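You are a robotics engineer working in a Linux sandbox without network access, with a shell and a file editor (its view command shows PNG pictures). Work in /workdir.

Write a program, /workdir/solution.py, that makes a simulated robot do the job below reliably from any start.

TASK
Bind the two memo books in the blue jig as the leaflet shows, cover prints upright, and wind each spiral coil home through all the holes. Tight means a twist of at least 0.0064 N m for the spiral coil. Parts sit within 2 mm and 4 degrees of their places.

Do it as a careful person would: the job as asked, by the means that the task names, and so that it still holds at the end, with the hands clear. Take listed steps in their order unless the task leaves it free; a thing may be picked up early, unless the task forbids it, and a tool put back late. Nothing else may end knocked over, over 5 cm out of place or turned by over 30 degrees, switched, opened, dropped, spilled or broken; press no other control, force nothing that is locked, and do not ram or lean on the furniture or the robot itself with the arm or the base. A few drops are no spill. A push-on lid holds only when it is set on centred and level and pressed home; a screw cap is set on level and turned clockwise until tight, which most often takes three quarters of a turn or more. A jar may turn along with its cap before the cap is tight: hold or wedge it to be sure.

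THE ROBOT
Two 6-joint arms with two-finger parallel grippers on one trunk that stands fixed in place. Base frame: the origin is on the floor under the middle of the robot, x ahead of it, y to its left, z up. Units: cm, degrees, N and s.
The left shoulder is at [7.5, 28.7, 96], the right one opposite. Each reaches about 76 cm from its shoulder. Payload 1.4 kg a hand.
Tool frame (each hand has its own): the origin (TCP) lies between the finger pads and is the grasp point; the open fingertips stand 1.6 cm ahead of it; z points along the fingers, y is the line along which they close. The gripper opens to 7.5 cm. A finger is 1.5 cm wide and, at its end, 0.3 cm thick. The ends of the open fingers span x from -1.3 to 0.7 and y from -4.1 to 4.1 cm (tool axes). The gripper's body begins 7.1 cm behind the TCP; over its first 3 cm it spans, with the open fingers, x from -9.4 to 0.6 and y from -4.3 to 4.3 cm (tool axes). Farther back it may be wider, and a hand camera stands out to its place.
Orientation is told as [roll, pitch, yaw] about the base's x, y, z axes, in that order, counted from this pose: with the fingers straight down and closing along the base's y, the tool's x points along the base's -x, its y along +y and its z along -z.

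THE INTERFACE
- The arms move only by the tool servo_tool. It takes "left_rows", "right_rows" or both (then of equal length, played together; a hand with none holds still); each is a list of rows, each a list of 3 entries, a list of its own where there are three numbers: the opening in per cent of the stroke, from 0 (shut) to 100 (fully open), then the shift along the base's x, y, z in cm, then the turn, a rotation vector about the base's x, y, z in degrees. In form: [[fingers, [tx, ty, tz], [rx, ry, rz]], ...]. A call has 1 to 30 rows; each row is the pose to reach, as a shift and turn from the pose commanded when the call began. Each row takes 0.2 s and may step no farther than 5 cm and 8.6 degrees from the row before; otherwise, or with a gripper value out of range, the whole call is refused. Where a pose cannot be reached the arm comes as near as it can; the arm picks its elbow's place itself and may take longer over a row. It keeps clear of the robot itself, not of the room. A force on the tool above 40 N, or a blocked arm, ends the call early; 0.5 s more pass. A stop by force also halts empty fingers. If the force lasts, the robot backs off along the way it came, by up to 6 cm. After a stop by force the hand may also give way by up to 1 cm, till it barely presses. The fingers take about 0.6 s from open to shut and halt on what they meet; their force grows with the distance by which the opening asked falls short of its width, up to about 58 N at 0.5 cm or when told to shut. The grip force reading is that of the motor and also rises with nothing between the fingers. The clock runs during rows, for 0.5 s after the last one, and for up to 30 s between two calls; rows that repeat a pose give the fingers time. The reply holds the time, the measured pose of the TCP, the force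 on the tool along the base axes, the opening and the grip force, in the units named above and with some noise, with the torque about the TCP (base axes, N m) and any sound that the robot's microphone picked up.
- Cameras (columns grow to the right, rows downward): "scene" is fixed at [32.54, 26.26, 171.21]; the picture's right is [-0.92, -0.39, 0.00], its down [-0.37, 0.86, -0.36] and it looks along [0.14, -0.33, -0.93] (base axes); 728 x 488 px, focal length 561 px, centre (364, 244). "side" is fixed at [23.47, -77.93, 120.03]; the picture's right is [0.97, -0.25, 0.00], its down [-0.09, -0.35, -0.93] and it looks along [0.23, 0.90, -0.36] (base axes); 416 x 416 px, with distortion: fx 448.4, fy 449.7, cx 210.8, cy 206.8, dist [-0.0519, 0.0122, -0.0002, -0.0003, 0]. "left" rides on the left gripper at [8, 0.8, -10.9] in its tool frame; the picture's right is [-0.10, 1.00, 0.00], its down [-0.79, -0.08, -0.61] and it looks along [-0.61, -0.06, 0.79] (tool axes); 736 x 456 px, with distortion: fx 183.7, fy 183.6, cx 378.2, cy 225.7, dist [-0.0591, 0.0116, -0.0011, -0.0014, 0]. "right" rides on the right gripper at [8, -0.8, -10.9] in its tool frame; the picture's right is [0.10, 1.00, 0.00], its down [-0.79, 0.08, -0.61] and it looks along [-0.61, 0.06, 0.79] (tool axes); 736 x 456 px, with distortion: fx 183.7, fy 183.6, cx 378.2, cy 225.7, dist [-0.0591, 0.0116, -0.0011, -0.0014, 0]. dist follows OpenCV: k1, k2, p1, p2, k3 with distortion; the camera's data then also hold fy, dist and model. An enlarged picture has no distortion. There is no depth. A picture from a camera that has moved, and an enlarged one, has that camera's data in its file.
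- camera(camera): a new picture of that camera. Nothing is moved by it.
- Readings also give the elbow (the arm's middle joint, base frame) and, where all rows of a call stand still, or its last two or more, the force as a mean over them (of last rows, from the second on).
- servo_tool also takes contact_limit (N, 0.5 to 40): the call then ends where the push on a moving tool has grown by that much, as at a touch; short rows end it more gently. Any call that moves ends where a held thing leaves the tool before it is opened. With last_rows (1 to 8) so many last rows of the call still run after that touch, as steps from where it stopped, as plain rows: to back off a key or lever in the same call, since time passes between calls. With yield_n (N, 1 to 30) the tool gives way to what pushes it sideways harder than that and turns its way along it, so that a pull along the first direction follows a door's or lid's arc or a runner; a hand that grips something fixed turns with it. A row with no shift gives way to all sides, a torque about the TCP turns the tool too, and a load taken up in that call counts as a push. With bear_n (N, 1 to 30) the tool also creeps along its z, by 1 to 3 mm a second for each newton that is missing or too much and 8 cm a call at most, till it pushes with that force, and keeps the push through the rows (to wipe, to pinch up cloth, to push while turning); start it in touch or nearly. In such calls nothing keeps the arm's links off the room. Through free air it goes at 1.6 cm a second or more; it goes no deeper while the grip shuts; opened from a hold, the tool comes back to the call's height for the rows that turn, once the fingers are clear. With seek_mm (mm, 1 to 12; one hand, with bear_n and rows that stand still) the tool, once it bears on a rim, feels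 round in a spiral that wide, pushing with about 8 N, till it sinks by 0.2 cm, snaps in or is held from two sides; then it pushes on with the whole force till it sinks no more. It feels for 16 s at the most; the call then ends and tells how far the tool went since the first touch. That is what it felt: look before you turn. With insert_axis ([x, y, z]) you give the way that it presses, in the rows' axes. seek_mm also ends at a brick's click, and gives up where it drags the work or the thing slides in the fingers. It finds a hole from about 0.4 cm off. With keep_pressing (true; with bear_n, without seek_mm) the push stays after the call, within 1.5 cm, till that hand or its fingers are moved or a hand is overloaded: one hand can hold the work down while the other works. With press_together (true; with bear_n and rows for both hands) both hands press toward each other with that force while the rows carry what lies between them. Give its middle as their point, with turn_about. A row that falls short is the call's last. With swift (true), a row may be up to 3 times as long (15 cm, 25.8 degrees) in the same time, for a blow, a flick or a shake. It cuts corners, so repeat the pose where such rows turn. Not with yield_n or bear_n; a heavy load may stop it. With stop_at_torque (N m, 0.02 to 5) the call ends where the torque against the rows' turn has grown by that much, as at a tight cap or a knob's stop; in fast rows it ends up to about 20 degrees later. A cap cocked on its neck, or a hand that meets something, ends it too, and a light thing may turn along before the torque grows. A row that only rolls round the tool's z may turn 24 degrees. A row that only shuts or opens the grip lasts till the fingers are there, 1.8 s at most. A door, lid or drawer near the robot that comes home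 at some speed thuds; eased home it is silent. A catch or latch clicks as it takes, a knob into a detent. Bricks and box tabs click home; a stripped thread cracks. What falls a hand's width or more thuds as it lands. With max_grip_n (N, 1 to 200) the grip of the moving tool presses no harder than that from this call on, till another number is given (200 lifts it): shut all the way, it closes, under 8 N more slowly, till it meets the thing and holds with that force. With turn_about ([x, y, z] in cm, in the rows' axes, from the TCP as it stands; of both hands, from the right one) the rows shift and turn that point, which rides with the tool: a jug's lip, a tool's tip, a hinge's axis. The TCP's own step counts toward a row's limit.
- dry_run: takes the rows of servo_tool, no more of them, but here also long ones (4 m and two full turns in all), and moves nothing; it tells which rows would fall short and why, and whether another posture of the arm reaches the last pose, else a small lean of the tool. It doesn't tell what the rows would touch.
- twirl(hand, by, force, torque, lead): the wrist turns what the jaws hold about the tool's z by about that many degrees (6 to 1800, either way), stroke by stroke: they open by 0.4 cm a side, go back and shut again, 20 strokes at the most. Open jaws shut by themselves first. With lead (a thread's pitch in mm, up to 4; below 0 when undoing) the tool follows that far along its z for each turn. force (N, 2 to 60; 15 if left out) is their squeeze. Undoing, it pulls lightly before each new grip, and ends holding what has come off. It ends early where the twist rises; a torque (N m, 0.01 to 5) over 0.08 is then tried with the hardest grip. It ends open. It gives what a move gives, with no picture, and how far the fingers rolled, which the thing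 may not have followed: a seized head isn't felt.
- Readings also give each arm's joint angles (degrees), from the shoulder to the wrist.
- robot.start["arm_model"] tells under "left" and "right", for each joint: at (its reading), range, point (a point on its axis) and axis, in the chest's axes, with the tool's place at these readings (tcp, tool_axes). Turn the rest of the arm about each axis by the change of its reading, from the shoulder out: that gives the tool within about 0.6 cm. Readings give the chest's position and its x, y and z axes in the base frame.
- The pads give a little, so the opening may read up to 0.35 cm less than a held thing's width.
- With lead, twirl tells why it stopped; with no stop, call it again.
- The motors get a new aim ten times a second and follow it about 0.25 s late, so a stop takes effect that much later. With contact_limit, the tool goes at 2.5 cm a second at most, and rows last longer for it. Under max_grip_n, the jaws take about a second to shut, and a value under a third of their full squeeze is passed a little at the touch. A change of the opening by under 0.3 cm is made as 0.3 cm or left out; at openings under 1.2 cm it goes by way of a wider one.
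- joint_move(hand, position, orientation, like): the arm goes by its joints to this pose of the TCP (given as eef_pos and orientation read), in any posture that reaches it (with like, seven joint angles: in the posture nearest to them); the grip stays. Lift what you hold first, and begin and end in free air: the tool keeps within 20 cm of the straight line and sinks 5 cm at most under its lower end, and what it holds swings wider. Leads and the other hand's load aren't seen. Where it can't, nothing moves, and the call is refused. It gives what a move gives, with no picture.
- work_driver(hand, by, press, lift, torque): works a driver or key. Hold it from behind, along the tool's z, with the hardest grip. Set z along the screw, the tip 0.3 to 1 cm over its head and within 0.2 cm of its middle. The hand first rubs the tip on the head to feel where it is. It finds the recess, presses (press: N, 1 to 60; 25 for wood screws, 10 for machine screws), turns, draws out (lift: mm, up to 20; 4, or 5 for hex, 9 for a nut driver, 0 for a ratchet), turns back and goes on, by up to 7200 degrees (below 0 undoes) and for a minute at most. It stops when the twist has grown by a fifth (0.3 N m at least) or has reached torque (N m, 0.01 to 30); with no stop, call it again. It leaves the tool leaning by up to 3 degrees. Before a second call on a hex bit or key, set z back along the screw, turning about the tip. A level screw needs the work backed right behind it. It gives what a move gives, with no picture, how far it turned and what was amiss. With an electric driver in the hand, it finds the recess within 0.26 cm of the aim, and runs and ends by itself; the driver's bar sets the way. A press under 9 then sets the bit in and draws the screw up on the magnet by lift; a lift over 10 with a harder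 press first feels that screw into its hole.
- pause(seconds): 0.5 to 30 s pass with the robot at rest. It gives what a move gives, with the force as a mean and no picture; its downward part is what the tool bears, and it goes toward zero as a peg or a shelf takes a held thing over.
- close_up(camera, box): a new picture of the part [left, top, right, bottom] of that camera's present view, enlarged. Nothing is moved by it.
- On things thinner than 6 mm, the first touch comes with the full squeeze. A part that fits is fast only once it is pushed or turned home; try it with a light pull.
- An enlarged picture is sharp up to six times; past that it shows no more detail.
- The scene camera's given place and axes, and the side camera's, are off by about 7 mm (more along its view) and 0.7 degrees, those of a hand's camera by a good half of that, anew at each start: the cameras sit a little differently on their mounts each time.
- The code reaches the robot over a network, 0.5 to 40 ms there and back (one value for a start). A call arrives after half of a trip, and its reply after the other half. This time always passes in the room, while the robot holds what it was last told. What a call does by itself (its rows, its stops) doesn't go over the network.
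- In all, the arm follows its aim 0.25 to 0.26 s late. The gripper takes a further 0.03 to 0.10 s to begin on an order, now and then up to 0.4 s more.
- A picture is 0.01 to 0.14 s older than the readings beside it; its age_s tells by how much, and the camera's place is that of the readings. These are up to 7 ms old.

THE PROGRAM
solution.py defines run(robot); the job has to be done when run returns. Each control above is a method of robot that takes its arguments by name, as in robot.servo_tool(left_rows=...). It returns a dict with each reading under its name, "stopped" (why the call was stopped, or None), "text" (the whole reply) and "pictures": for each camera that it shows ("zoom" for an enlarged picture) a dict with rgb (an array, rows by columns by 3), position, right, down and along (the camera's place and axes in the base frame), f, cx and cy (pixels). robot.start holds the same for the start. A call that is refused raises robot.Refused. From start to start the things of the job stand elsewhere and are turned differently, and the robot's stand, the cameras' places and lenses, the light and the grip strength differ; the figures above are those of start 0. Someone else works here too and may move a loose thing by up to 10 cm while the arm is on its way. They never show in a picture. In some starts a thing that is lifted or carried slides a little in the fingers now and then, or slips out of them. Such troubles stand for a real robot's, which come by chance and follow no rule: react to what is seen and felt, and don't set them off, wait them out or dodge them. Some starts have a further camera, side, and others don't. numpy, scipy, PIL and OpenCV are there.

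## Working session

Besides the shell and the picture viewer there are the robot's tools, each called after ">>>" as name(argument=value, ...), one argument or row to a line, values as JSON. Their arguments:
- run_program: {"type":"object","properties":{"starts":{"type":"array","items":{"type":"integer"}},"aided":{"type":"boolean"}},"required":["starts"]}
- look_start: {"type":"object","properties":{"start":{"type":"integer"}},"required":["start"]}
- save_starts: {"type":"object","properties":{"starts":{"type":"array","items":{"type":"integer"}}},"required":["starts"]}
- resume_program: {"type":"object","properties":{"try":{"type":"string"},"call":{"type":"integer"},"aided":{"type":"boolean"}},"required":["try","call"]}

Start 0 reads:
time: 0.0
left_eef_pos: [25.11, 10.16, 101.69]
left_orientation: [-0.7, 0.2, -0.7]
left_ft_force: [0.5, -0.1, -0.2]
left_wrist_torque: [-0.01, -0.01, 0.0]
left_opening: 7.51
left_gripper_force: 0.0
left_joint angles: [39.9, 8.1, 0.0, 87.6, 84.1, 89.3, 39.2]
left_elbow: [10.4, 26.29, 122.11]
right_eef_pos: [24.94, -11.02, 102.37]
right_orientation: [-0.2, -0.1, 0.8]
right_ft_force: [-1.0, 0.3, -0.2]
right_wrist_torque: [-0.02, -0.03, 0.01]
right_opening: 7.51
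right_gripper_force: 0.0
right_joint angles: [39.3, 7.1, 0.0, 87.0, 85.9, 90.2, 38.5]
right_elbow: [10.1, -26.71, 122.18]
chest position: [0.01, 0.01, 96.0]
chest axes: [[1.0, -0.0002, 0.0], [0.0002, 1.0, 0.0], [0.0, 0.0, 1.0]]
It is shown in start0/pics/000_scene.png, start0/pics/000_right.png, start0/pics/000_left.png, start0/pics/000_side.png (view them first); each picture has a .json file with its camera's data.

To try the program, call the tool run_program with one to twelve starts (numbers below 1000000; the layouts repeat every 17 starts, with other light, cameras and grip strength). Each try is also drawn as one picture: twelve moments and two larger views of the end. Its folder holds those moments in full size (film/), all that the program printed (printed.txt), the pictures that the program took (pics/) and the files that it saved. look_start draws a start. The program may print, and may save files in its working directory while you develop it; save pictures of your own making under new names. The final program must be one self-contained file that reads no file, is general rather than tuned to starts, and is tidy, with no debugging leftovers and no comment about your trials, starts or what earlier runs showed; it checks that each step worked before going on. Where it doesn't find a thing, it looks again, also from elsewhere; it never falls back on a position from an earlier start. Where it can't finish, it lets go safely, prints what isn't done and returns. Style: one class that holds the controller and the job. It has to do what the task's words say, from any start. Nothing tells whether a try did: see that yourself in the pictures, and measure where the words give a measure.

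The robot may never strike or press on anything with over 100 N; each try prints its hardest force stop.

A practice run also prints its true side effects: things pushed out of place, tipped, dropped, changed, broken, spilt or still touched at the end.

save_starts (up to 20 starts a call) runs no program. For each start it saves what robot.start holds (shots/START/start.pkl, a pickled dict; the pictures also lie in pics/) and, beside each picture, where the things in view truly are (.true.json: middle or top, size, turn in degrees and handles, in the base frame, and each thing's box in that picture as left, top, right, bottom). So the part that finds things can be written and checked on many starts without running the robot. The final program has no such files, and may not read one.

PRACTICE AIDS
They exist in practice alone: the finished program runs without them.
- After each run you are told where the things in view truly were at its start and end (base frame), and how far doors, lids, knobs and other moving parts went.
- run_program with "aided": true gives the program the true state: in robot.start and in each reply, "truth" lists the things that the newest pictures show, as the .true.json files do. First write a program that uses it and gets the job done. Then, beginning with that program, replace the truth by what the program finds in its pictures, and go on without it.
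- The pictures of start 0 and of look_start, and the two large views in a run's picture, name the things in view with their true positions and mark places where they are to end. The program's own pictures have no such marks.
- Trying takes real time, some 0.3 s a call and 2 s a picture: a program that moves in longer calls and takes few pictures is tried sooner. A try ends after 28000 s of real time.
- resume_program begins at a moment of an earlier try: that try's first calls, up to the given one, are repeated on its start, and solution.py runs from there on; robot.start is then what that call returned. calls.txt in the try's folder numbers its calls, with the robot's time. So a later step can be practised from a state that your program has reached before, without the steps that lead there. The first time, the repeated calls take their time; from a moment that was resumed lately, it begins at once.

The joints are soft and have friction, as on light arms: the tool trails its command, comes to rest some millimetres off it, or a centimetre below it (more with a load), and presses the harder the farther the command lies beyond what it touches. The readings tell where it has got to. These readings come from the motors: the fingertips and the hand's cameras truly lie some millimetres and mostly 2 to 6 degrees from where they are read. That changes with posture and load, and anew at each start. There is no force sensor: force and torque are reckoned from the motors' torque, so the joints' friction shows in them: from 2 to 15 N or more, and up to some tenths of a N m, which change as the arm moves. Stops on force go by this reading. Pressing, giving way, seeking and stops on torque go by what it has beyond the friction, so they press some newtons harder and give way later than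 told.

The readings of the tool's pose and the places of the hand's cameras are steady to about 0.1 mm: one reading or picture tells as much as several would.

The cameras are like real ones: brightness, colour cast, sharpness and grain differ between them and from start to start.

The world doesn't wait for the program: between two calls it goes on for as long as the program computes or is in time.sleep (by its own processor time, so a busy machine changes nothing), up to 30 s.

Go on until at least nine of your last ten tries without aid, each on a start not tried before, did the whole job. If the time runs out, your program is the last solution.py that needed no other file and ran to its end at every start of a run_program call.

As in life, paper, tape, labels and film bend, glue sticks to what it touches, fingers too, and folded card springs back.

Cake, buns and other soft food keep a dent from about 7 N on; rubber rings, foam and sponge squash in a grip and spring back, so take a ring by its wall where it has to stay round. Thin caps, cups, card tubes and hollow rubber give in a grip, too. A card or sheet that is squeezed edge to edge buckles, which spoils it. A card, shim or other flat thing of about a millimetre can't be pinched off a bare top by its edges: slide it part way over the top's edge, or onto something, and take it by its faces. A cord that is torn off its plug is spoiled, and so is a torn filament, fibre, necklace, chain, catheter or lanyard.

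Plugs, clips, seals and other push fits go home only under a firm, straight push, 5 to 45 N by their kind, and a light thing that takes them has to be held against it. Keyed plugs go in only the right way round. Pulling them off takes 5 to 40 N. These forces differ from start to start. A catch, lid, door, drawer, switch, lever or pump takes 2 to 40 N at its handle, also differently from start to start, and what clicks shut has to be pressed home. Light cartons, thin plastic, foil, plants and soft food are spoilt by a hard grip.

```bash
cd /workdir; ls -laR . | head -50; cat start0/pics/*.json; nproc; free -g; python3 -c "import cv2, scipy, numpy; print(cv2.__version__, scipy.__version__, numpy.__version__)"; pip list 2>/dev/null
```

```text
.:
total 16
drwxr-xr-x  4 agent agent 4096 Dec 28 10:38 .
drwxr-xr-x 22 root  root  4096 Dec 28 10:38 ..
drwxr-xr-x  2 agent agent 4096 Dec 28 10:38 pics
drwxr-xr-x  3 agent agent 4096 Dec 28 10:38 start0

./pics:
total 8
drwxr-xr-x 2 agent agent 4096 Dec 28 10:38 .
drwxr-xr-x 4 agent agent 4096 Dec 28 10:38 ..

./start0:
total 12
drwxr-xr-x 3 agent agent 4096 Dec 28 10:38 .
drwxr-xr-x 4 agent agent 4096 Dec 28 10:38 ..
drwxr-xr-x 2 agent agent 4096 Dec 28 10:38 pics

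./start0/pics:
total 1724
drwxr-xr-x 2 agent agent   4096 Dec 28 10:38 .
drwxr-xr-x 3 agent agent   4096 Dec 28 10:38 ..
-rw-r--r-- 1 agent agent    277 Jan  1  1970 000_left.json
-rw-r--r-- 1 agent agent 437826 Jan  1  1970 000_left.png
-rw-r--r-- 1 agent agent    278 Jan  1  1970 000_right.json
-rw-r--r-- 1 agent agent 427659 Jan  1  1970 000_right.png
-rw-r--r-- 1 agent agent    195 Jan  1  1970 000_scene.json
-rw-r--r-- 1 agent agent 574433 Jan  1  1970 000_scene.png
-rw-r--r-- 1 agent agent    277 Jan  1  1970 000_side.json
-rw-r--r-- 1 agent agent 292393 Jan  1  1970 000_side.png
{"position": [17.22, 11.26, 112.71], "right": [0.1094, 0.9939, -0.0119], "down": [0.7882, -0.0795, 0.6104], "along": [0.6058, -0.0762, -0.792], "f": 183.7, "cx": 378.2, "cy": 225.7, "fy": 183.6, "dist": [-0.0591, 0.0116, -0.0011, -0.0014, 0], "model": "radial", "age_s": 0.026}{"position": [16.76, -11.91, 113.36], "right": [-0.1119, 0.9937, -0.0036], "down": [0.7843, 0.0905, 0.6137], "along": [0.6103, 0.0659, -0.7894], "f": 183.7, "cx": 378.2, "cy": 225.7, "fy": 183.6, "dist": [-0.0591, 0.0116, -0.0011, -0.0014, 0], "model": "radial", "age_s": 0.041}{"position": [32.54, 26.26, 171.21], "right": [-0.9191, -0.394, 0.0], "down": [-0.368, 0.8585, -0.3571], "along": [0.1407, -0.3282, -0.9341], "f": 560.9, "cx": 364.0, "cy": 244.0, "age_s": 0.033}{"position": [23.47, -77.93, 120.03], "right": [0.9684, -0.2494, 0.0], "down": [-0.0899, -0.3491, -0.9328], "along": [0.2326, 0.9033, -0.3605], "f": 448.4, "cx": 210.8, "cy": 206.8, "fy": 449.7, "dist": [-0.0519, 0.0122, -0.0002, -0.0003, 0], "model": "radial", "age_s": 0.025}2
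               total        used        free      shared  buff/cache   available
Mem:               3           0           3           0           0           3
Swap:              0           0           0
4.12.0 1.16.1 2.3.5
```

View /workdir/start0/pics/000_scene.png

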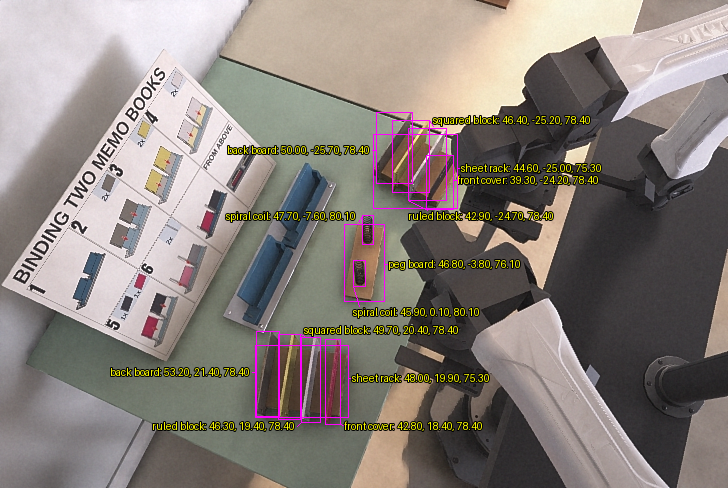

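View /workdir/start0/pics/000_right.png

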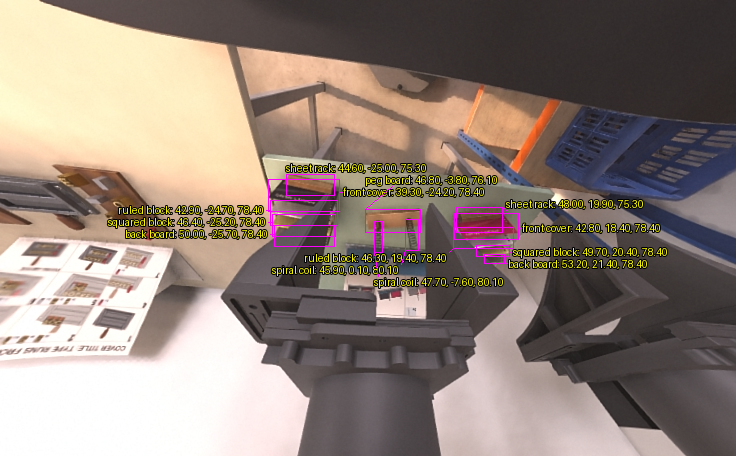

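View /workdir/start0/pics/000_left.png

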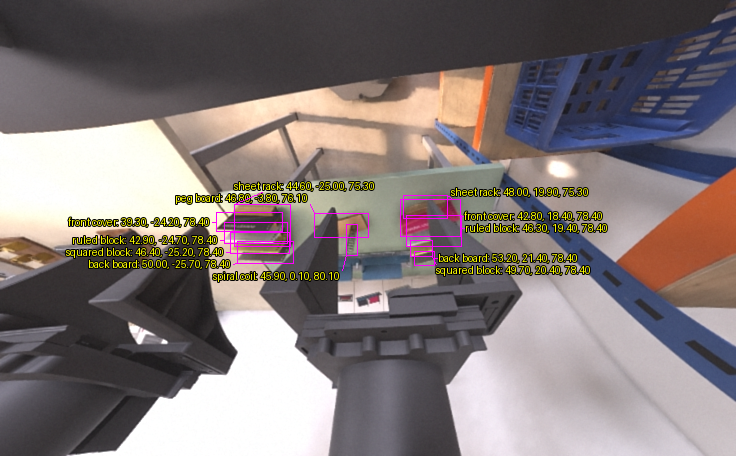

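View /workdir/start0/pics/000_side.png

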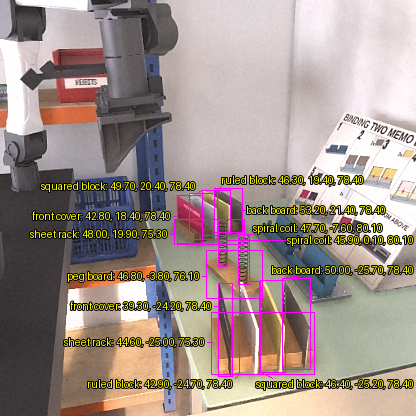

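>>> save_starts(
  starts=[0,1,2,3,4,5,6,7,8,9,10,11,12,13,14,15,16],
)

```text
shots/0: start.pkl, pics/000_scene.true.json, pics/000_right.true.json, pics/000_left.true.json, pics/000_side.true.json
shots/1: start.pkl, pics/000_scene.true.json, pics/000_right.true.json, pics/000_left.true.json, pics/000_side.true.json
shots/2: start.pkl, pics/000_scene.true.json, pics/000_right.true.json, pics/000_left.true.json, pics/000_side.true.json
shots/3: start.pkl, pics/000_scene.true.json, pics/000_right.true.json, pics/000_left.true.json, pics/000_side.true.json
shots/4: start.pkl, pics/000_scene.true.json, pics/000_right.true.json, pics/000_left.true.json, pics/000_side.true.json
shots/5: start.pkl, pics/000_scene.true.json, pics/000_right.true.json, pics/000_left.true.json, pics/000_side.true.json
shots/6: start.pkl, pics/000_scene.true.json, pics/000_right.true.json, pics/000_left.true.json, pics/000_side.true.json
shots/7: start.pkl, pics/000_scene.true.json, pics/000_right.true.json, pics/000_left.true.json, pics/000_side.true.json
shots/8: start.pkl, pics/000_scene.true.json, pics/000_right.true.json, pics/000_left.true.json, pics/000_side.true.json
shots/9: start.pkl, pics/000_scene.true.json, pics/000_right.true.json, pics/000_left.true.json, pics/000_side.true.json
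shots/10: start.pkl, pics/000_scene.true.json, pics/000_right.true.json, pics/000_left.true.json, pics/000_side.true.json
shots/11: start.pkl, pics/000_scene.true.json, pics/000_right.true.json, pics/000_left.true.json, pics/000_side.true.json
shots/12: start.pkl, pics/000_scene.true.json, pics/000_right.true.json, pics/000_left.true.json, pics/000_side.true.json
shots/13: start.pkl, pics/000_scene.true.json, pics/000_right.true.json, pics/000_left.true.json, pics/000_side.true.json
shots/14: start.pkl, pics/000_scene.true.json, pics/000_right.true.json, pics/000_left.true.json, pics/000_side.true.json
shots/15: start.pkl, pics/000_scene.true.json, pics/000_right.true.json, pics/000_left.true.json, pics/000_side.true.json
shots/16: start.pkl, pics/000_scene.true.json, pics/000_right.true.json, pics/000_left.true.json, pics/000_side.true.json
```

```bash
cd /workdir; cat > solution.py <<'EOF'
import numpy as np, pickle
from PIL import Image
def run(robot):
    s = robot.start
    print({k:(v if k not in ('pictures',) else list(v.keys())) for k,v in s.items()})
    for name,box in [('leaf',[0,40,290,370]),('l1',[0,200,150,330]),('l2',[80,130,200,260]),('l3',[130,50,260,180]),('l4',[100,230,220,360]),('l5',[170,110,290,250]),('jig',[215,160,345,340]),('jig1',[260,160,340,260]),('jig2',[220,230,300,335]),('peg',[330,205,410,305]),('rackL',[250,325,360,430]),('rackR',[365,105,470,215])]:
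        r = robot.close_up(camera='scene', box=box)
        p = r['pictures']['zoom']
        print(name, p['rgb'].shape, {k:v for k,v in p.items() if k!='rgb'})
        Image.fromarray(p['rgb']).save('z_%s.png'%name)
    for name,box in [('sleaf',[290,110,416,290]),('sjig',[250,190,360,310]),('srack',[200,270,320,380]),('speg',[190,190,290,300]),('srack2',[165,180,255,255])]:
        r = robot.close_up(camera='side', box=box)
        p = r['pictures']['zoom']
        Image.fromarray(p['rgb']).save('z_%s.png'%name)
    print(r['text'])
EOF
```

```text
(no output)
```

>>> run_program(
  starts=[0],
  aided=true,
)

```text
start 0: the program ran to its end; ended at 3 s after 17 calls; force stops 0; side effects: none; picture: runs/002_start0/film.png
truly, at the start (base frame, cm): back board middle [53.2, 21.4, 78.4], turned -74.0 degrees; squared block middle [49.7, 20.4, 78.4], turned -74.0 degrees; ruled block middle [46.3, 19.4, 78.4], turned -74.0 degrees; front cover middle [42.8, 18.4, 78.4], turned -74.0 degrees; back board middle [50.0, -25.7, 78.4], turned -98.0 degrees; squared block middle [46.4, -25.2, 78.4], turned -98.0 degrees; ruled block middle [42.9, -24.7, 78.4], turned -98.0 degrees; front cover middle [39.3, -24.2, 78.4], turned -98.0 degrees; spiral coil middle [45.9, 0.1, 80.1], turned -77.0 degrees; spiral coil middle [47.7, -7.6, 80.1], turned -77.0 degrees; peg board middle [46.8, -3.8, 76.1], turned -77.0 degrees; sheet rack middle [48.0, 19.9, 75.3], turned -74.0 degrees; sheet rack middle [44.6, -25.0, 75.3], turned -98.0 degrees
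truly, at the end (base frame, cm): back board middle [53.2, 21.4, 78.4], turned -74.0 degrees; squared block middle [49.7, 20.4, 78.4], turned -74.0 degrees; ruled block middle [46.3, 19.4, 78.4], turned -74.0 degrees; front cover middle [42.8, 18.4, 78.4], turned -74.0 degrees; back board middle [50.0, -25.7, 78.4], turned -98.0 degrees; squared block middle [46.4, -25.2, 78.4], turned -98.0 degrees; ruled block middle [42.9, -24.7, 78.4], turned -98.0 degrees; front cover middle [39.3, -24.2, 78.4], turned -98.0 degrees; spiral coil middle [45.9, 0.1, 80.1], turned -77.0 degrees; spiral coil middle [47.7, -7.6, 80.1], turned -77.0 degrees; peg board middle [46.8, -3.8, 76.1], turned -77.0 degrees; sheet rack middle [48.0, 19.9, 75.3], turned -74.0 degrees; sheet rack middle [44.6, -25.0, 75.3], turned -98.0 degrees
([-0.9191, -0.394 ,  0.    ]), 'down': array([-0.368 ,  0.8585, -0.3571]), 'along': array([ 0.1407, -0.3282, -0.9341]), 'f': 2105.4, 'cx': 1204.9, 'cy': 427.9, 'age_s': 0.049}
l3 (488, 728, 3) {'position': array([ 32.54,  26.26, 171.21]), 'right': array([-0.9191, -0.394 ,  0.    ]), 'down': array([-0.368 ,  0.8585, -0.3571]), 'along': array([ 0.1407, -0.3282, -0.9341]), 'f': 2105.4, 'cx': 998.4, 'cy': 728.2, 'age_s': 0.045}
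l4 (488, 728, 3) {'position': array([ 32.54,  26.26, 171.21]), 'right': array([-0.9191, -0.394 ,  0.    ]), 'down': array([-0.368 ,  0.8585, -0.3571]), 'along': array([ 0.1407, -0.3282, -0.9341]), 'f': 2105.4, 'cx': 1129.8, 'cy': 52.6, 'age_s': 0.042}
l5 (488, 728, 3) {'position': array([ 32.54,  26.26, 171.21]), 'right': array([-0.9191, -0.394 ,  0.    ]), 'down': array([-0.368 ,  0.8585, -0.3571]), 'along': array([ 0.1407, -0.3282, -0.9341]), 'f': 1955.0, 'cx': 831.1, 'cy': 467.1, 'age_s': 0.025}
jig (488, 728, 3) {'position': array([ 32.54,  26.26, 171.21]), 'right': array([-0.9191, -0.394 ,  0.    ]), 'down': array([-0.368 ,  0.8585, -0.3571]), 'along': array([ 0.1407, -0.3282, -0.9341]), 'f': 1520.6, 'cx': 591.7, 'cy': 227.7, 'age_s': 0.021}
jig1 (488, 728, 3) {'position': array([ 32.54,  26.26, 171.21]), 'right': array([-0.9191, -0.394 ,  0.    ]), 'down': array([-0.368 ,  0.8585, -0.3571]), 'along': array([ 0.1407, -0.3282, -0.9341]), 'f': 2737.0, 'cx': 676.3, 'cy': 409.9, 'age_s': 0.038}
jig2 (488, 728, 3) {'position': array([ 32.54,  26.26, 171.21]), 'right': array([-0.9191, -0.394 ,  0.    ]), 'down': array([-0.368 ,  0.8585, -0.3571]), 'along': array([ 0.1407, -0.3282, -0.9341]), 'f': 2606.7, 'cx': 847.4, 'cy': 65.1, 'age_s': 0.03}
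peg (488, 728, 3) {'position': array([ 32.54,  26.26, 171.21]), 'right': array([-0.9191, -0.394 ,  0.    ]), 'down': array([-0.368 ,  0.8585, -0.3571]), 'along': array([ 0.1407, -0.3282, -0.9341]), 'f': 2737.0, 'cx': 334.7, 'cy': 190.3, 'age_s': 0.047}
rackL (488, 728, 3) {'position': array([ 32.54,  26.26, 171.21]), 'right': array([-0.9191, -0.394 ,  0.    ]), 'down': array([-0.368 ,  0.8585, -0.3571]), 'along': array([ 0.1407, -0.3282, -0.9341]), 'f': 2606.7, 'cx': 638.2, 'cy': -376.5, 'age_s': 0.05}
rackR (488, 728, 3) {'position': array([ 32.54,  26.26, 171.21]), 'right': array([-0.9191, -0.394 ,  0.    ]), 'down': array([-0.368 ,  0.8585, -0.3571]), 'along': array([ 0.1407, -0.3282, -0.9341]), 'f': 2488.2, 'cx': 126.7, 'cy': 616.7, 'age_s': 0.043}
4.62 times; it has an f, cx and cy of its own
```

```bash
cd /workdir; ls -R runs | head -80; cat runs/002_start0/printed.txt | head -c 6000; echo; cat shots/0/pics/000_scene.true.json
```

```text
runs:
002_start0

runs/002_start0:
calls.txt
film
film.png
pics
printed.txt
solution.py
z_jig.png
z_jig1.png
z_jig2.png
z_l1.png
z_l2.png
z_l3.png
z_l4.png
z_l5.png
z_leaf.png
z_peg.png
z_rackL.png
z_rackR.png
z_sjig.png
z_sleaf.png
z_speg.png
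z_srack.png
z_srack2.png

runs/002_start0/film:
00_0s.png
01_0s.png
02_0s.png
03_0s.png
04_0s.png
05_0s.png
06_3s.png
07_3s.png
08_3s.png
09_3s.png
10_3s.png
11_3s.png

runs/002_start0/pics:
000_left.json
000_left.png
000_right.json
000_right.png
000_scene.json
000_scene.png
000_side.json
000_side.png
001_zoom.json
001_zoom.png
002_zoom.json
002_zoom.png
003_zoom.json
003_zoom.png
004_zoom.json
004_zoom.png
005_zoom.json
005_zoom.png
006_zoom.json
006_zoom.png
007_zoom.json
007_zoom.png
008_zoom.json
008_zoom.png
009_zoom.json
009_zoom.png
010_zoom.json
010_zoom.png
011_zoom.json
011_zoom.png
012_zoom.json
012_zoom.png
013_zoom.json
013_zoom.png
014_zoom.json
014_zoom.png
015_zoom.json
{'stopped': None, 'text': 'time: 0.0\nleft_eef_pos: [25.11, 10.16, 101.69]\nleft_orientation: [-0.7, 0.2, -0.7]\nleft_ft_force: [0.5, -0.1, -0.2]\nleft_wrist_torque: [-0.01, -0.01, 0.0]\nleft_opening: 7.51\nleft_gripper_force: 0.0\nleft_joint angles: [39.9, 8.1, 0.0, 87.6, 84.1, 89.3, 39.2]\nleft_elbow: [10.4, 26.29, 122.11]\nright_eef_pos: [24.94, -11.02, 102.37]\nright_orientation: [-0.2, -0.1, 0.8]\nright_ft_force: [-1.0, 0.3, -0.2]\nright_wrist_torque: [-0.02, -0.03, 0.01]\nright_opening: 7.51\nright_gripper_force: 0.0\nright_joint angles: [39.3, 7.1, 0.0, 87.0, 85.9, 90.2, 38.5]\nright_elbow: [10.1, -26.71, 122.18]\nchest position: [0.01, 0.01, 96.0]\nchest axes: [[1.0, -0.0002, 0.0], [0.0002, 1.0, 0.0], [0.0, 0.0, 1.0]]', 'time': 0.0, 'left_eef_pos': [25.11, 10.16, 101.69], 'left_orientation': [-0.7, 0.2, -0.7], 'left_ft_force': [0.5, -0.1, -0.2], 'left_wrist_torque': [-0.01, -0.01, 0.0], 'left_opening': 7.51, 'left_gripper_force': 0.0, 'left_joint angles': [39.9, 8.1, 0.0, 87.6, 84.1, 89.3, 39.2], 'left_elbow': [10.4, 26.29, 122.11], 'right_eef_pos': [24.94, -11.02, 102.37], 'right_orientation':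 [-0.2, -0.1, 0.8], 'right_ft_force': [-1.0, 0.3, -0.2], 'right_wrist_torque': [-0.02, -0.03, 0.01], 'right_opening': 7.51, 'right_gripper_force': 0.0, 'right_joint angles': [39.3, 7.1, 0.0, 87.0, 85.9, 90.2, 38.5], 'right_elbow': [10.1, -26.71, 122.18], 'chest position': [0.01, 0.01, 96.0], 'chest axes': [[1.0, -0.0002, 0.0], [0.0002, 1.0, 0.0], [0.0, 0.0, 1.0]], 'truth': [{'name': 'back board', 'centre': [53.2, 21.4, 78.4], 'size': [12.7, 0.2, 7.6], 'yaw': -74.0, 'tilt': 0, 'foot_top_z': [74.6, 82.2]}, {'name': 'squared block', 'centre': [49.7, 20.4, 78.4], 'size': [12.7, 0.4, 7.6], 'yaw': -74.0, 'tilt': 0, 'foot_top_z': [74.6, 82.2]}, {'name': 'ruled block', 'centre': [46.3, 19.4, 78.4], 'size': [12.7, 0.4, 7.6], 'yaw': -74.0, 'tilt': 0, 'foot_top_z': [74.6, 82.2]}, {'name': 'front cover', 'centre': [42.8, 18.4, 78.4], 'size': [12.7, 0.2, 7.6], 'yaw': -74.0, 'tilt': 0, 'foot_top_z': [74.6, 82.2]}, {'name': 'back board', 'centre': [50.0, -25.7, 78.4], 'size': [12.7, 0.2, 7.6], 'yaw': -98.0, 'tilt': 0, 'foot_top_z': [74.6, 82.2]}, {'name': 'squared block', 'centre': [46.4, -25.2, 78.4], 'size': [12.7, 0.4, 7.6], 'yaw': -98.0, 'tilt': 0, 'foot_top_z': [74.6, 82.2]}, {'name': 'ruled block', 'centre': [42.9, -24.7, 78.4], 'size': [12.7, 0.4, 7.6], 'yaw': -98.0, 'tilt': 0, 'foot_top_z': [74.6, 82.2]}, {'name': 'front cover', 'centre': [39.3, -24.2, 78.4], 'size': [12.7, 0.2, 7.6], 'yaw': -98.0, 'tilt': 0, 'foot_top_z': [74.6, 82.2]}, {'name': 'spiral coil', 'centre': [45.9, 0.1, 80.1], 'size': [1.8, 1.8, 9.8], 'yaw': -77.0, 'tilt': 0, 'foot_top_z': [75.2, 85.0]}, {'name': 'spiral coil', 'centre': [47.7, -7.6, 80.1], 'size': [1.8, 1.8, 9.8], 'yaw': -77.0, 'tilt': 0, 'foot_top_z': [75.2, 85.0]}, {'name': 'peg board', 'centre': [46.8, -3.8, 76.1], 'size': [14.0, 5.0, 4.2], 'yaw':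 -77.0, 'tilt': 0, 'foot_top_z': [74.0, 78.2]}, {'name': 'sheet rack', 'centre': [48.0, 19.9, 75.3], 'size': [10.0, 13.8, 2.6], 'yaw': -74.0, 'tilt': 0, 'foot_top_z': [74.0, 76.6]}, {'name': 'sheet rack', 'centre': [44.6, -25.0, 75.3], 'size': [10.0, 13.8, 2.6], 'yaw': -98.0, 'tilt': 0, 'foot_top_z': [74.0, 76.6]}], 'pictures': ['scene', 'right', 'left', 'side'], 'arm_model': {'left': {'at': [39.86, 8.1, 0.0, 87.57, 84.08, 89.35, 39.18], 'range': [[-148.0, 173.0], [-88.0, 118.0], [0.0, 0.0], [2.0, 175.0], [-88.0, 88.0], [2.0, 178.0], [-118.0, 118.0]], 'point': [[6.0, 30.0, -4.09], [7.53, 28.72, 0.0], [7.53, 28.72, 0.0], [10.39, 26.33, 26.14], [29.56, 10.33, 29.69], [32.62, 7.78, 22.3], [29.57, 10.27, 18.76]], 'axis': [[0.0, 0.0, -1.0], [0.6409, 0.7676, 0.0], [0.0, 0.0, 0.0], [0.6409, 0.7676, 0.0], [0.6409, 0.7676, 0.0], [0.7676, -0.6409, 0.0043], [0.004, 0.0115, 0.9999]], 'slides': [False, False, False, False, False, False, False], 'tcp': [25.12, 10.17, 5.67], 'tool_axes': [[-0.9999, 0.0118, 0.0039], [0.0118, 0.9999, -0.0116], [-0.004, -0.0115, -0.9999]]}, 'right': {'at': [39.33, 7.11, 0.0, 87.05, 85.87, 90.21, 38.48], 'range': [[-148.0, 173.0], [-88.0, 118.0], [0.0, 0.0], [2.0, 175.0], [-88.0, 88.0], [2.0, 178.0], [-118.0, 118.0]], 'point': [[6.0, -30.0, -4.09], [7.55, -28.73, 0.0], [7.55, -28.73, 0.0], [10.07, -26.66, 26.2], [29.31, -10.9, 30.41], [32.36, -8.4, 23.01], [29.32, -10.91, 19.48]], 'axis': [[0.0, 0.0, 1.0], [-0.6338, 0.7735, 0.0], [0.0, 0.0, 0.0], [-0.6338, 0.7735, 0.0], [-0.6338, 0.7735, 0.0], [-0.7735, -0.6338, 0.0004], [0.002, -0.0031, -1.0]], 'slides': [False, False, False, False, False, False, False], 'tcp': [24.94, -11.02, 6.37], 'tool_axes': [[-0.9999, -0.0148, -0.002], [-0.0148, 0.9999, -0.0031], [0.002, -0.0031, -1.0]]}}}
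leaf (488, 728, 3) {'position': array([ 32.54,  26.26, 171.21]), 'right': array([-0.9191, -0.394 ,  0.    ]), 'down': array([-0.368 ,  0.8585, -0.3571]), 'along': array([ 0.1407, -0.3282, -0.9341]), 'f': 829.4, 'cx': 538.3, 'cy': 301.7, 'age_s': 0.026}
l1 (488, 728, 3) {'position': array([ 32.54,  26.26, 171.21]), 'right': array([-0.9191, -0.394 ,  0.    ]), 'down': array([-0.368 ,  0.8585, -0.3571]), 'along': array([ 0.1407, -0.3282, -0.9341]), 'f': 2105.4, 'cx': 1366.4, 'cy': 165.2, 'age_s': 0.033}
l2 (488, 728, 3) {'position': array([ 32.54,  26.26, 171.21]), 'right': array([-0.9191, -0.394 ,  0.    ]), 'down': array([-0.368 ,  0.8585, -0.3571]), 'along': array([ 0.1407, -0.3282, -0.9341]), 'f': 2105.4, 'cx': 1204.9, 'cy': 427.9, 'age_s': 0.049}
l3 (488, 728, 3) {'position': array([ 32.54,  26.26, 171.21]), 'right': array([-0.9191, -0.394 ,  0.    ]), 'down': array([-0.368 ,  0.8585, -0.3571]), 'along': array([ 0.1407, -0.3282, -0.9341]), 'f': 2105.4, 'cx': 998.4, 'cy': 728.2, 'age_s': 0.045}
l4 (488, 728, 3) {'position': array([ 32.54,  26.26, 171.21]), 'right': array([-0.9191, -0.394 ,  0.    ]), 'down': array([-0.368 ,  0.8585, -0.3571]), 'along': array([ 0.1407, -0.3282, -0.9341]), 'f': 2105.4, 'cx': 1129.8, 'cy': 52.6, 'age_s': 0.042}
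l5 (488, 728, 3) {'position': array([ 3
{"time_s": 0.0, "things": [{"name": "back board", "centre": [53.2, 21.4, 78.4], "size": [12.7, 0.2, 7.6], "yaw": -74.0, "tilt": 0, "foot_top_z": [74.6, 82.2], "box": [256, 331, 279, 416]}, {"name": "squared block", "centre": [49.7, 20.4, 78.4], "size": [12.7, 0.4, 7.6], "yaw": -74.0, "tilt": 0, "foot_top_z": [74.6, 82.2], "box": [278, 334, 300, 419]}, {"name": "ruled block", "centre": [46.3, 19.4, 78.4], "size": [12.7, 0.4, 7.6], "yaw": -74.0, "tilt": 0, "foot_top_z": [74.6, 82.2], "box": [301, 337, 320, 422]}, {"name": "front cover", "centre": [42.8, 18.4, 78.4], "size": [12.7, 0.2, 7.6], "yaw": -74.0, "tilt": 0, "foot_top_z": [74.6, 82.2], "box": [325, 339, 340, 424]}, {"name": "back board", "centre": [50.0, -25.7, 78.4], "size": [12.7, 0.2, 7.6], "yaw": -98.0, "tilt": 0, "foot_top_z": [74.6, 82.2], "box": [376, 112, 412, 183]}, {"name": "squared block", "centre": [46.4, -25.2, 78.4], "size": [12.7, 0.4, 7.6], "yaw": -98.0, "tilt": 0, "foot_top_z": [74.6, 82.2], "box": [392, 120, 429, 192]}, {"name": "ruled block", "centre": [42.9, -24.7, 78.4], "size": [12.7, 0.4, 7.6], "yaw": -98.0, "tilt": 0, "foot_top_z": [74.6, 82.2], "box": [408, 128, 446, 200]}, {"name": "front cover", "centre": [39.3, -24.2, 78.4], "size": [12.7, 0.2, 7.6], "yaw": -98.0, "tilt": 0, "foot_top_z": [74.6, 82.2], "box": [426, 155, 453, 209]}, {"name": "spiral coil", "centre": [45.9, 0.1, 80.1], "size": [1.8, 1.8, 9.8], "yaw": -77.0, "tilt": 0, "foot_top_z": [75.2, 85.0], "box": [353, 260, 365, 286]}, {"name": "spiral coil", "centre": [47.7, -7.6, 80.1], "size": [1.8, 1.8, 9.8], "yaw": -77.0, "tilt": 0, "foot_top_z": [75.2, 85.0], "box": [362, 215, 373, 244]}, {"name": "peg board", "centre": [46.8, -3.8, 76.1], "size": [14.0, 5.0, 4.2], "yaw": -77.0, "tilt": 0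, "foot_top_z": [74.0, 78.2], "box": [344, 224, 384, 301]}, {"name": "sheet rack", "centre": [48.0, 19.9, 75.3], "size": [10.0, 13.8, 2.6], "yaw": -74.0, "tilt": 0, "foot_top_z": [74.0, 76.6], "box": [255, 345, 348, 417]}, {"name": "sheet rack", "centre": [44.6, -25.0, 75.3], "size": [10.0, 13.8, 2.6], "yaw": -98.0, "tilt": 0, "foot_top_z": [74.0, 76.6], "box": [373, 134, 457, 208]}]}
```

View /workdir/runs/002_start0/z_leaf.png

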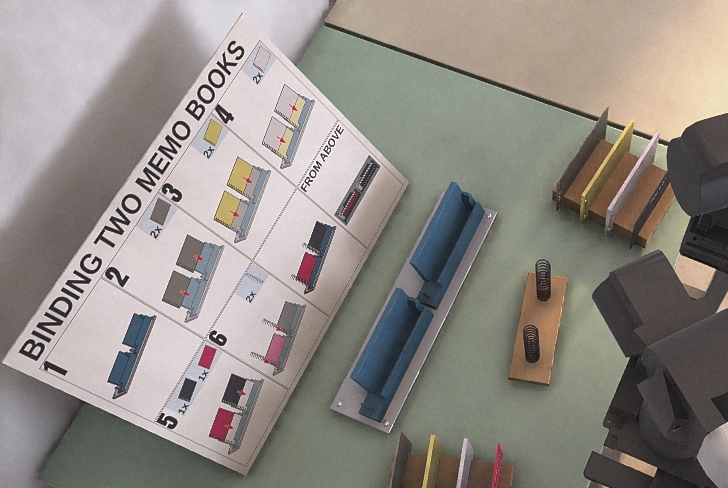

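View /workdir/runs/002_start0/z_jig.png

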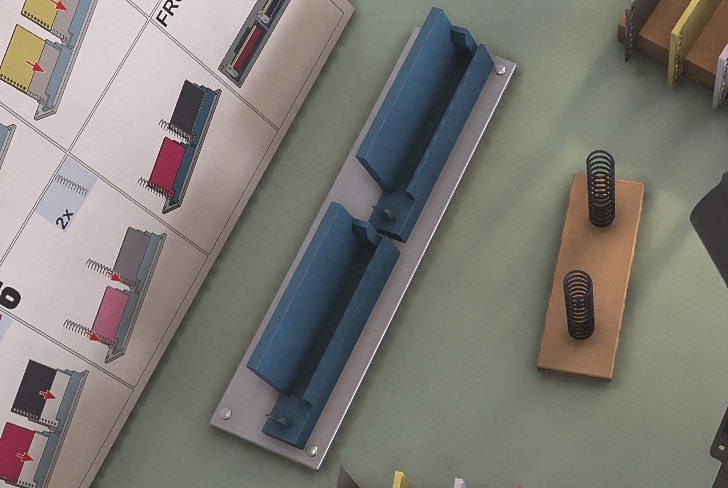

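View /workdir/runs/002_start0/z_sjig.png

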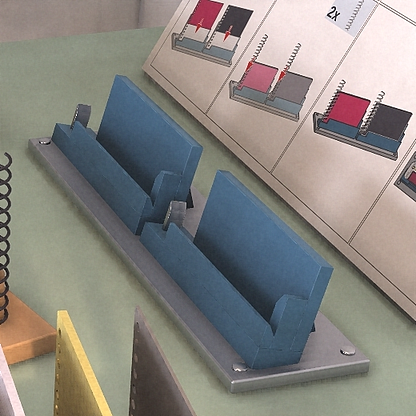

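View /workdir/runs/002_start0/film.png

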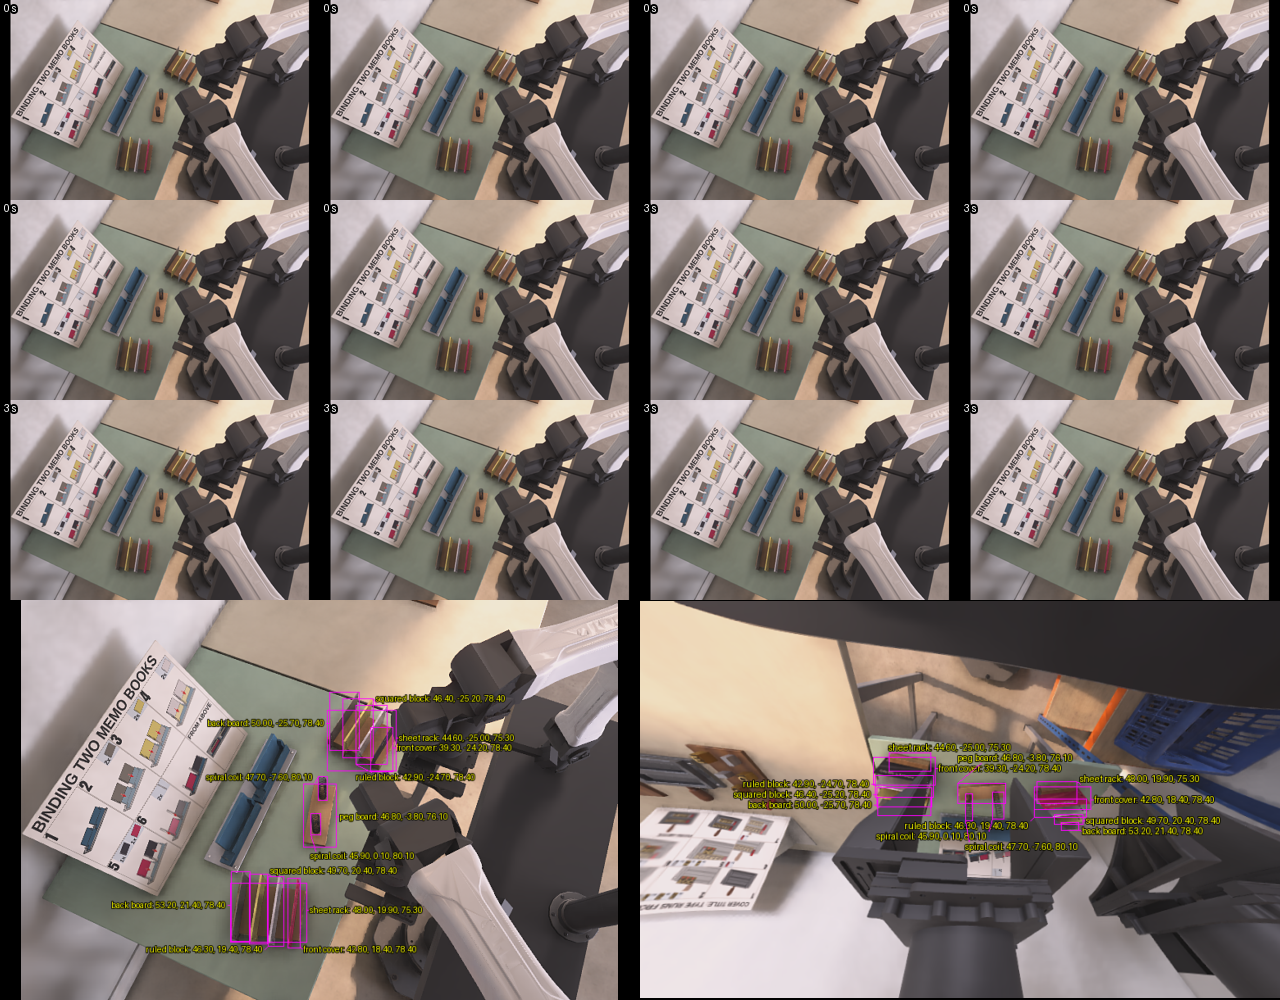

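```bash
cd /workdir; mkdir -p tools v; cat > tools/mont.py <<'EOF'
import sys
from PIL import Image
def mont(out, files, cols=2, scale=1.0):
    ims=[Image.open(f).convert('RGB') for f in files]
    ims=[i.resize((int(i.width*scale),int(i.height*scale)),Image.LANCZOS) for i in ims]
    w=max(i.width for i in ims);h=max(i.height for i in ims)
    rows=(len(ims)+cols-1)//cols
    M=Image.new('RGB',(w*cols,h*rows))
    for k,i in enumerate(ims): M.paste(i,((k%cols)*w,(k//cols)*h))
    M.save(out)
if __name__=='__main__':
    mont(sys.argv[1],sys.argv[4:],int(sys.argv[2]),float(sys.argv[3]))
EOF
cd runs/002_start0; python3 ../../tools/mont.py ../../v/a.png 2 1 z_jig1.png z_jig2.png z_peg.png z_rackL.png;  python3 ../../tools/mont.py ../../v/b.png 2 1.6 z_sleaf.png z_srack.png z_speg.png z_srack2.png; python3 ../../tools/mont.py ../../v/c.png 2 1 z_l1.png z_l2.png z_l4.png z_l5.png
```

```text
(no output)
```

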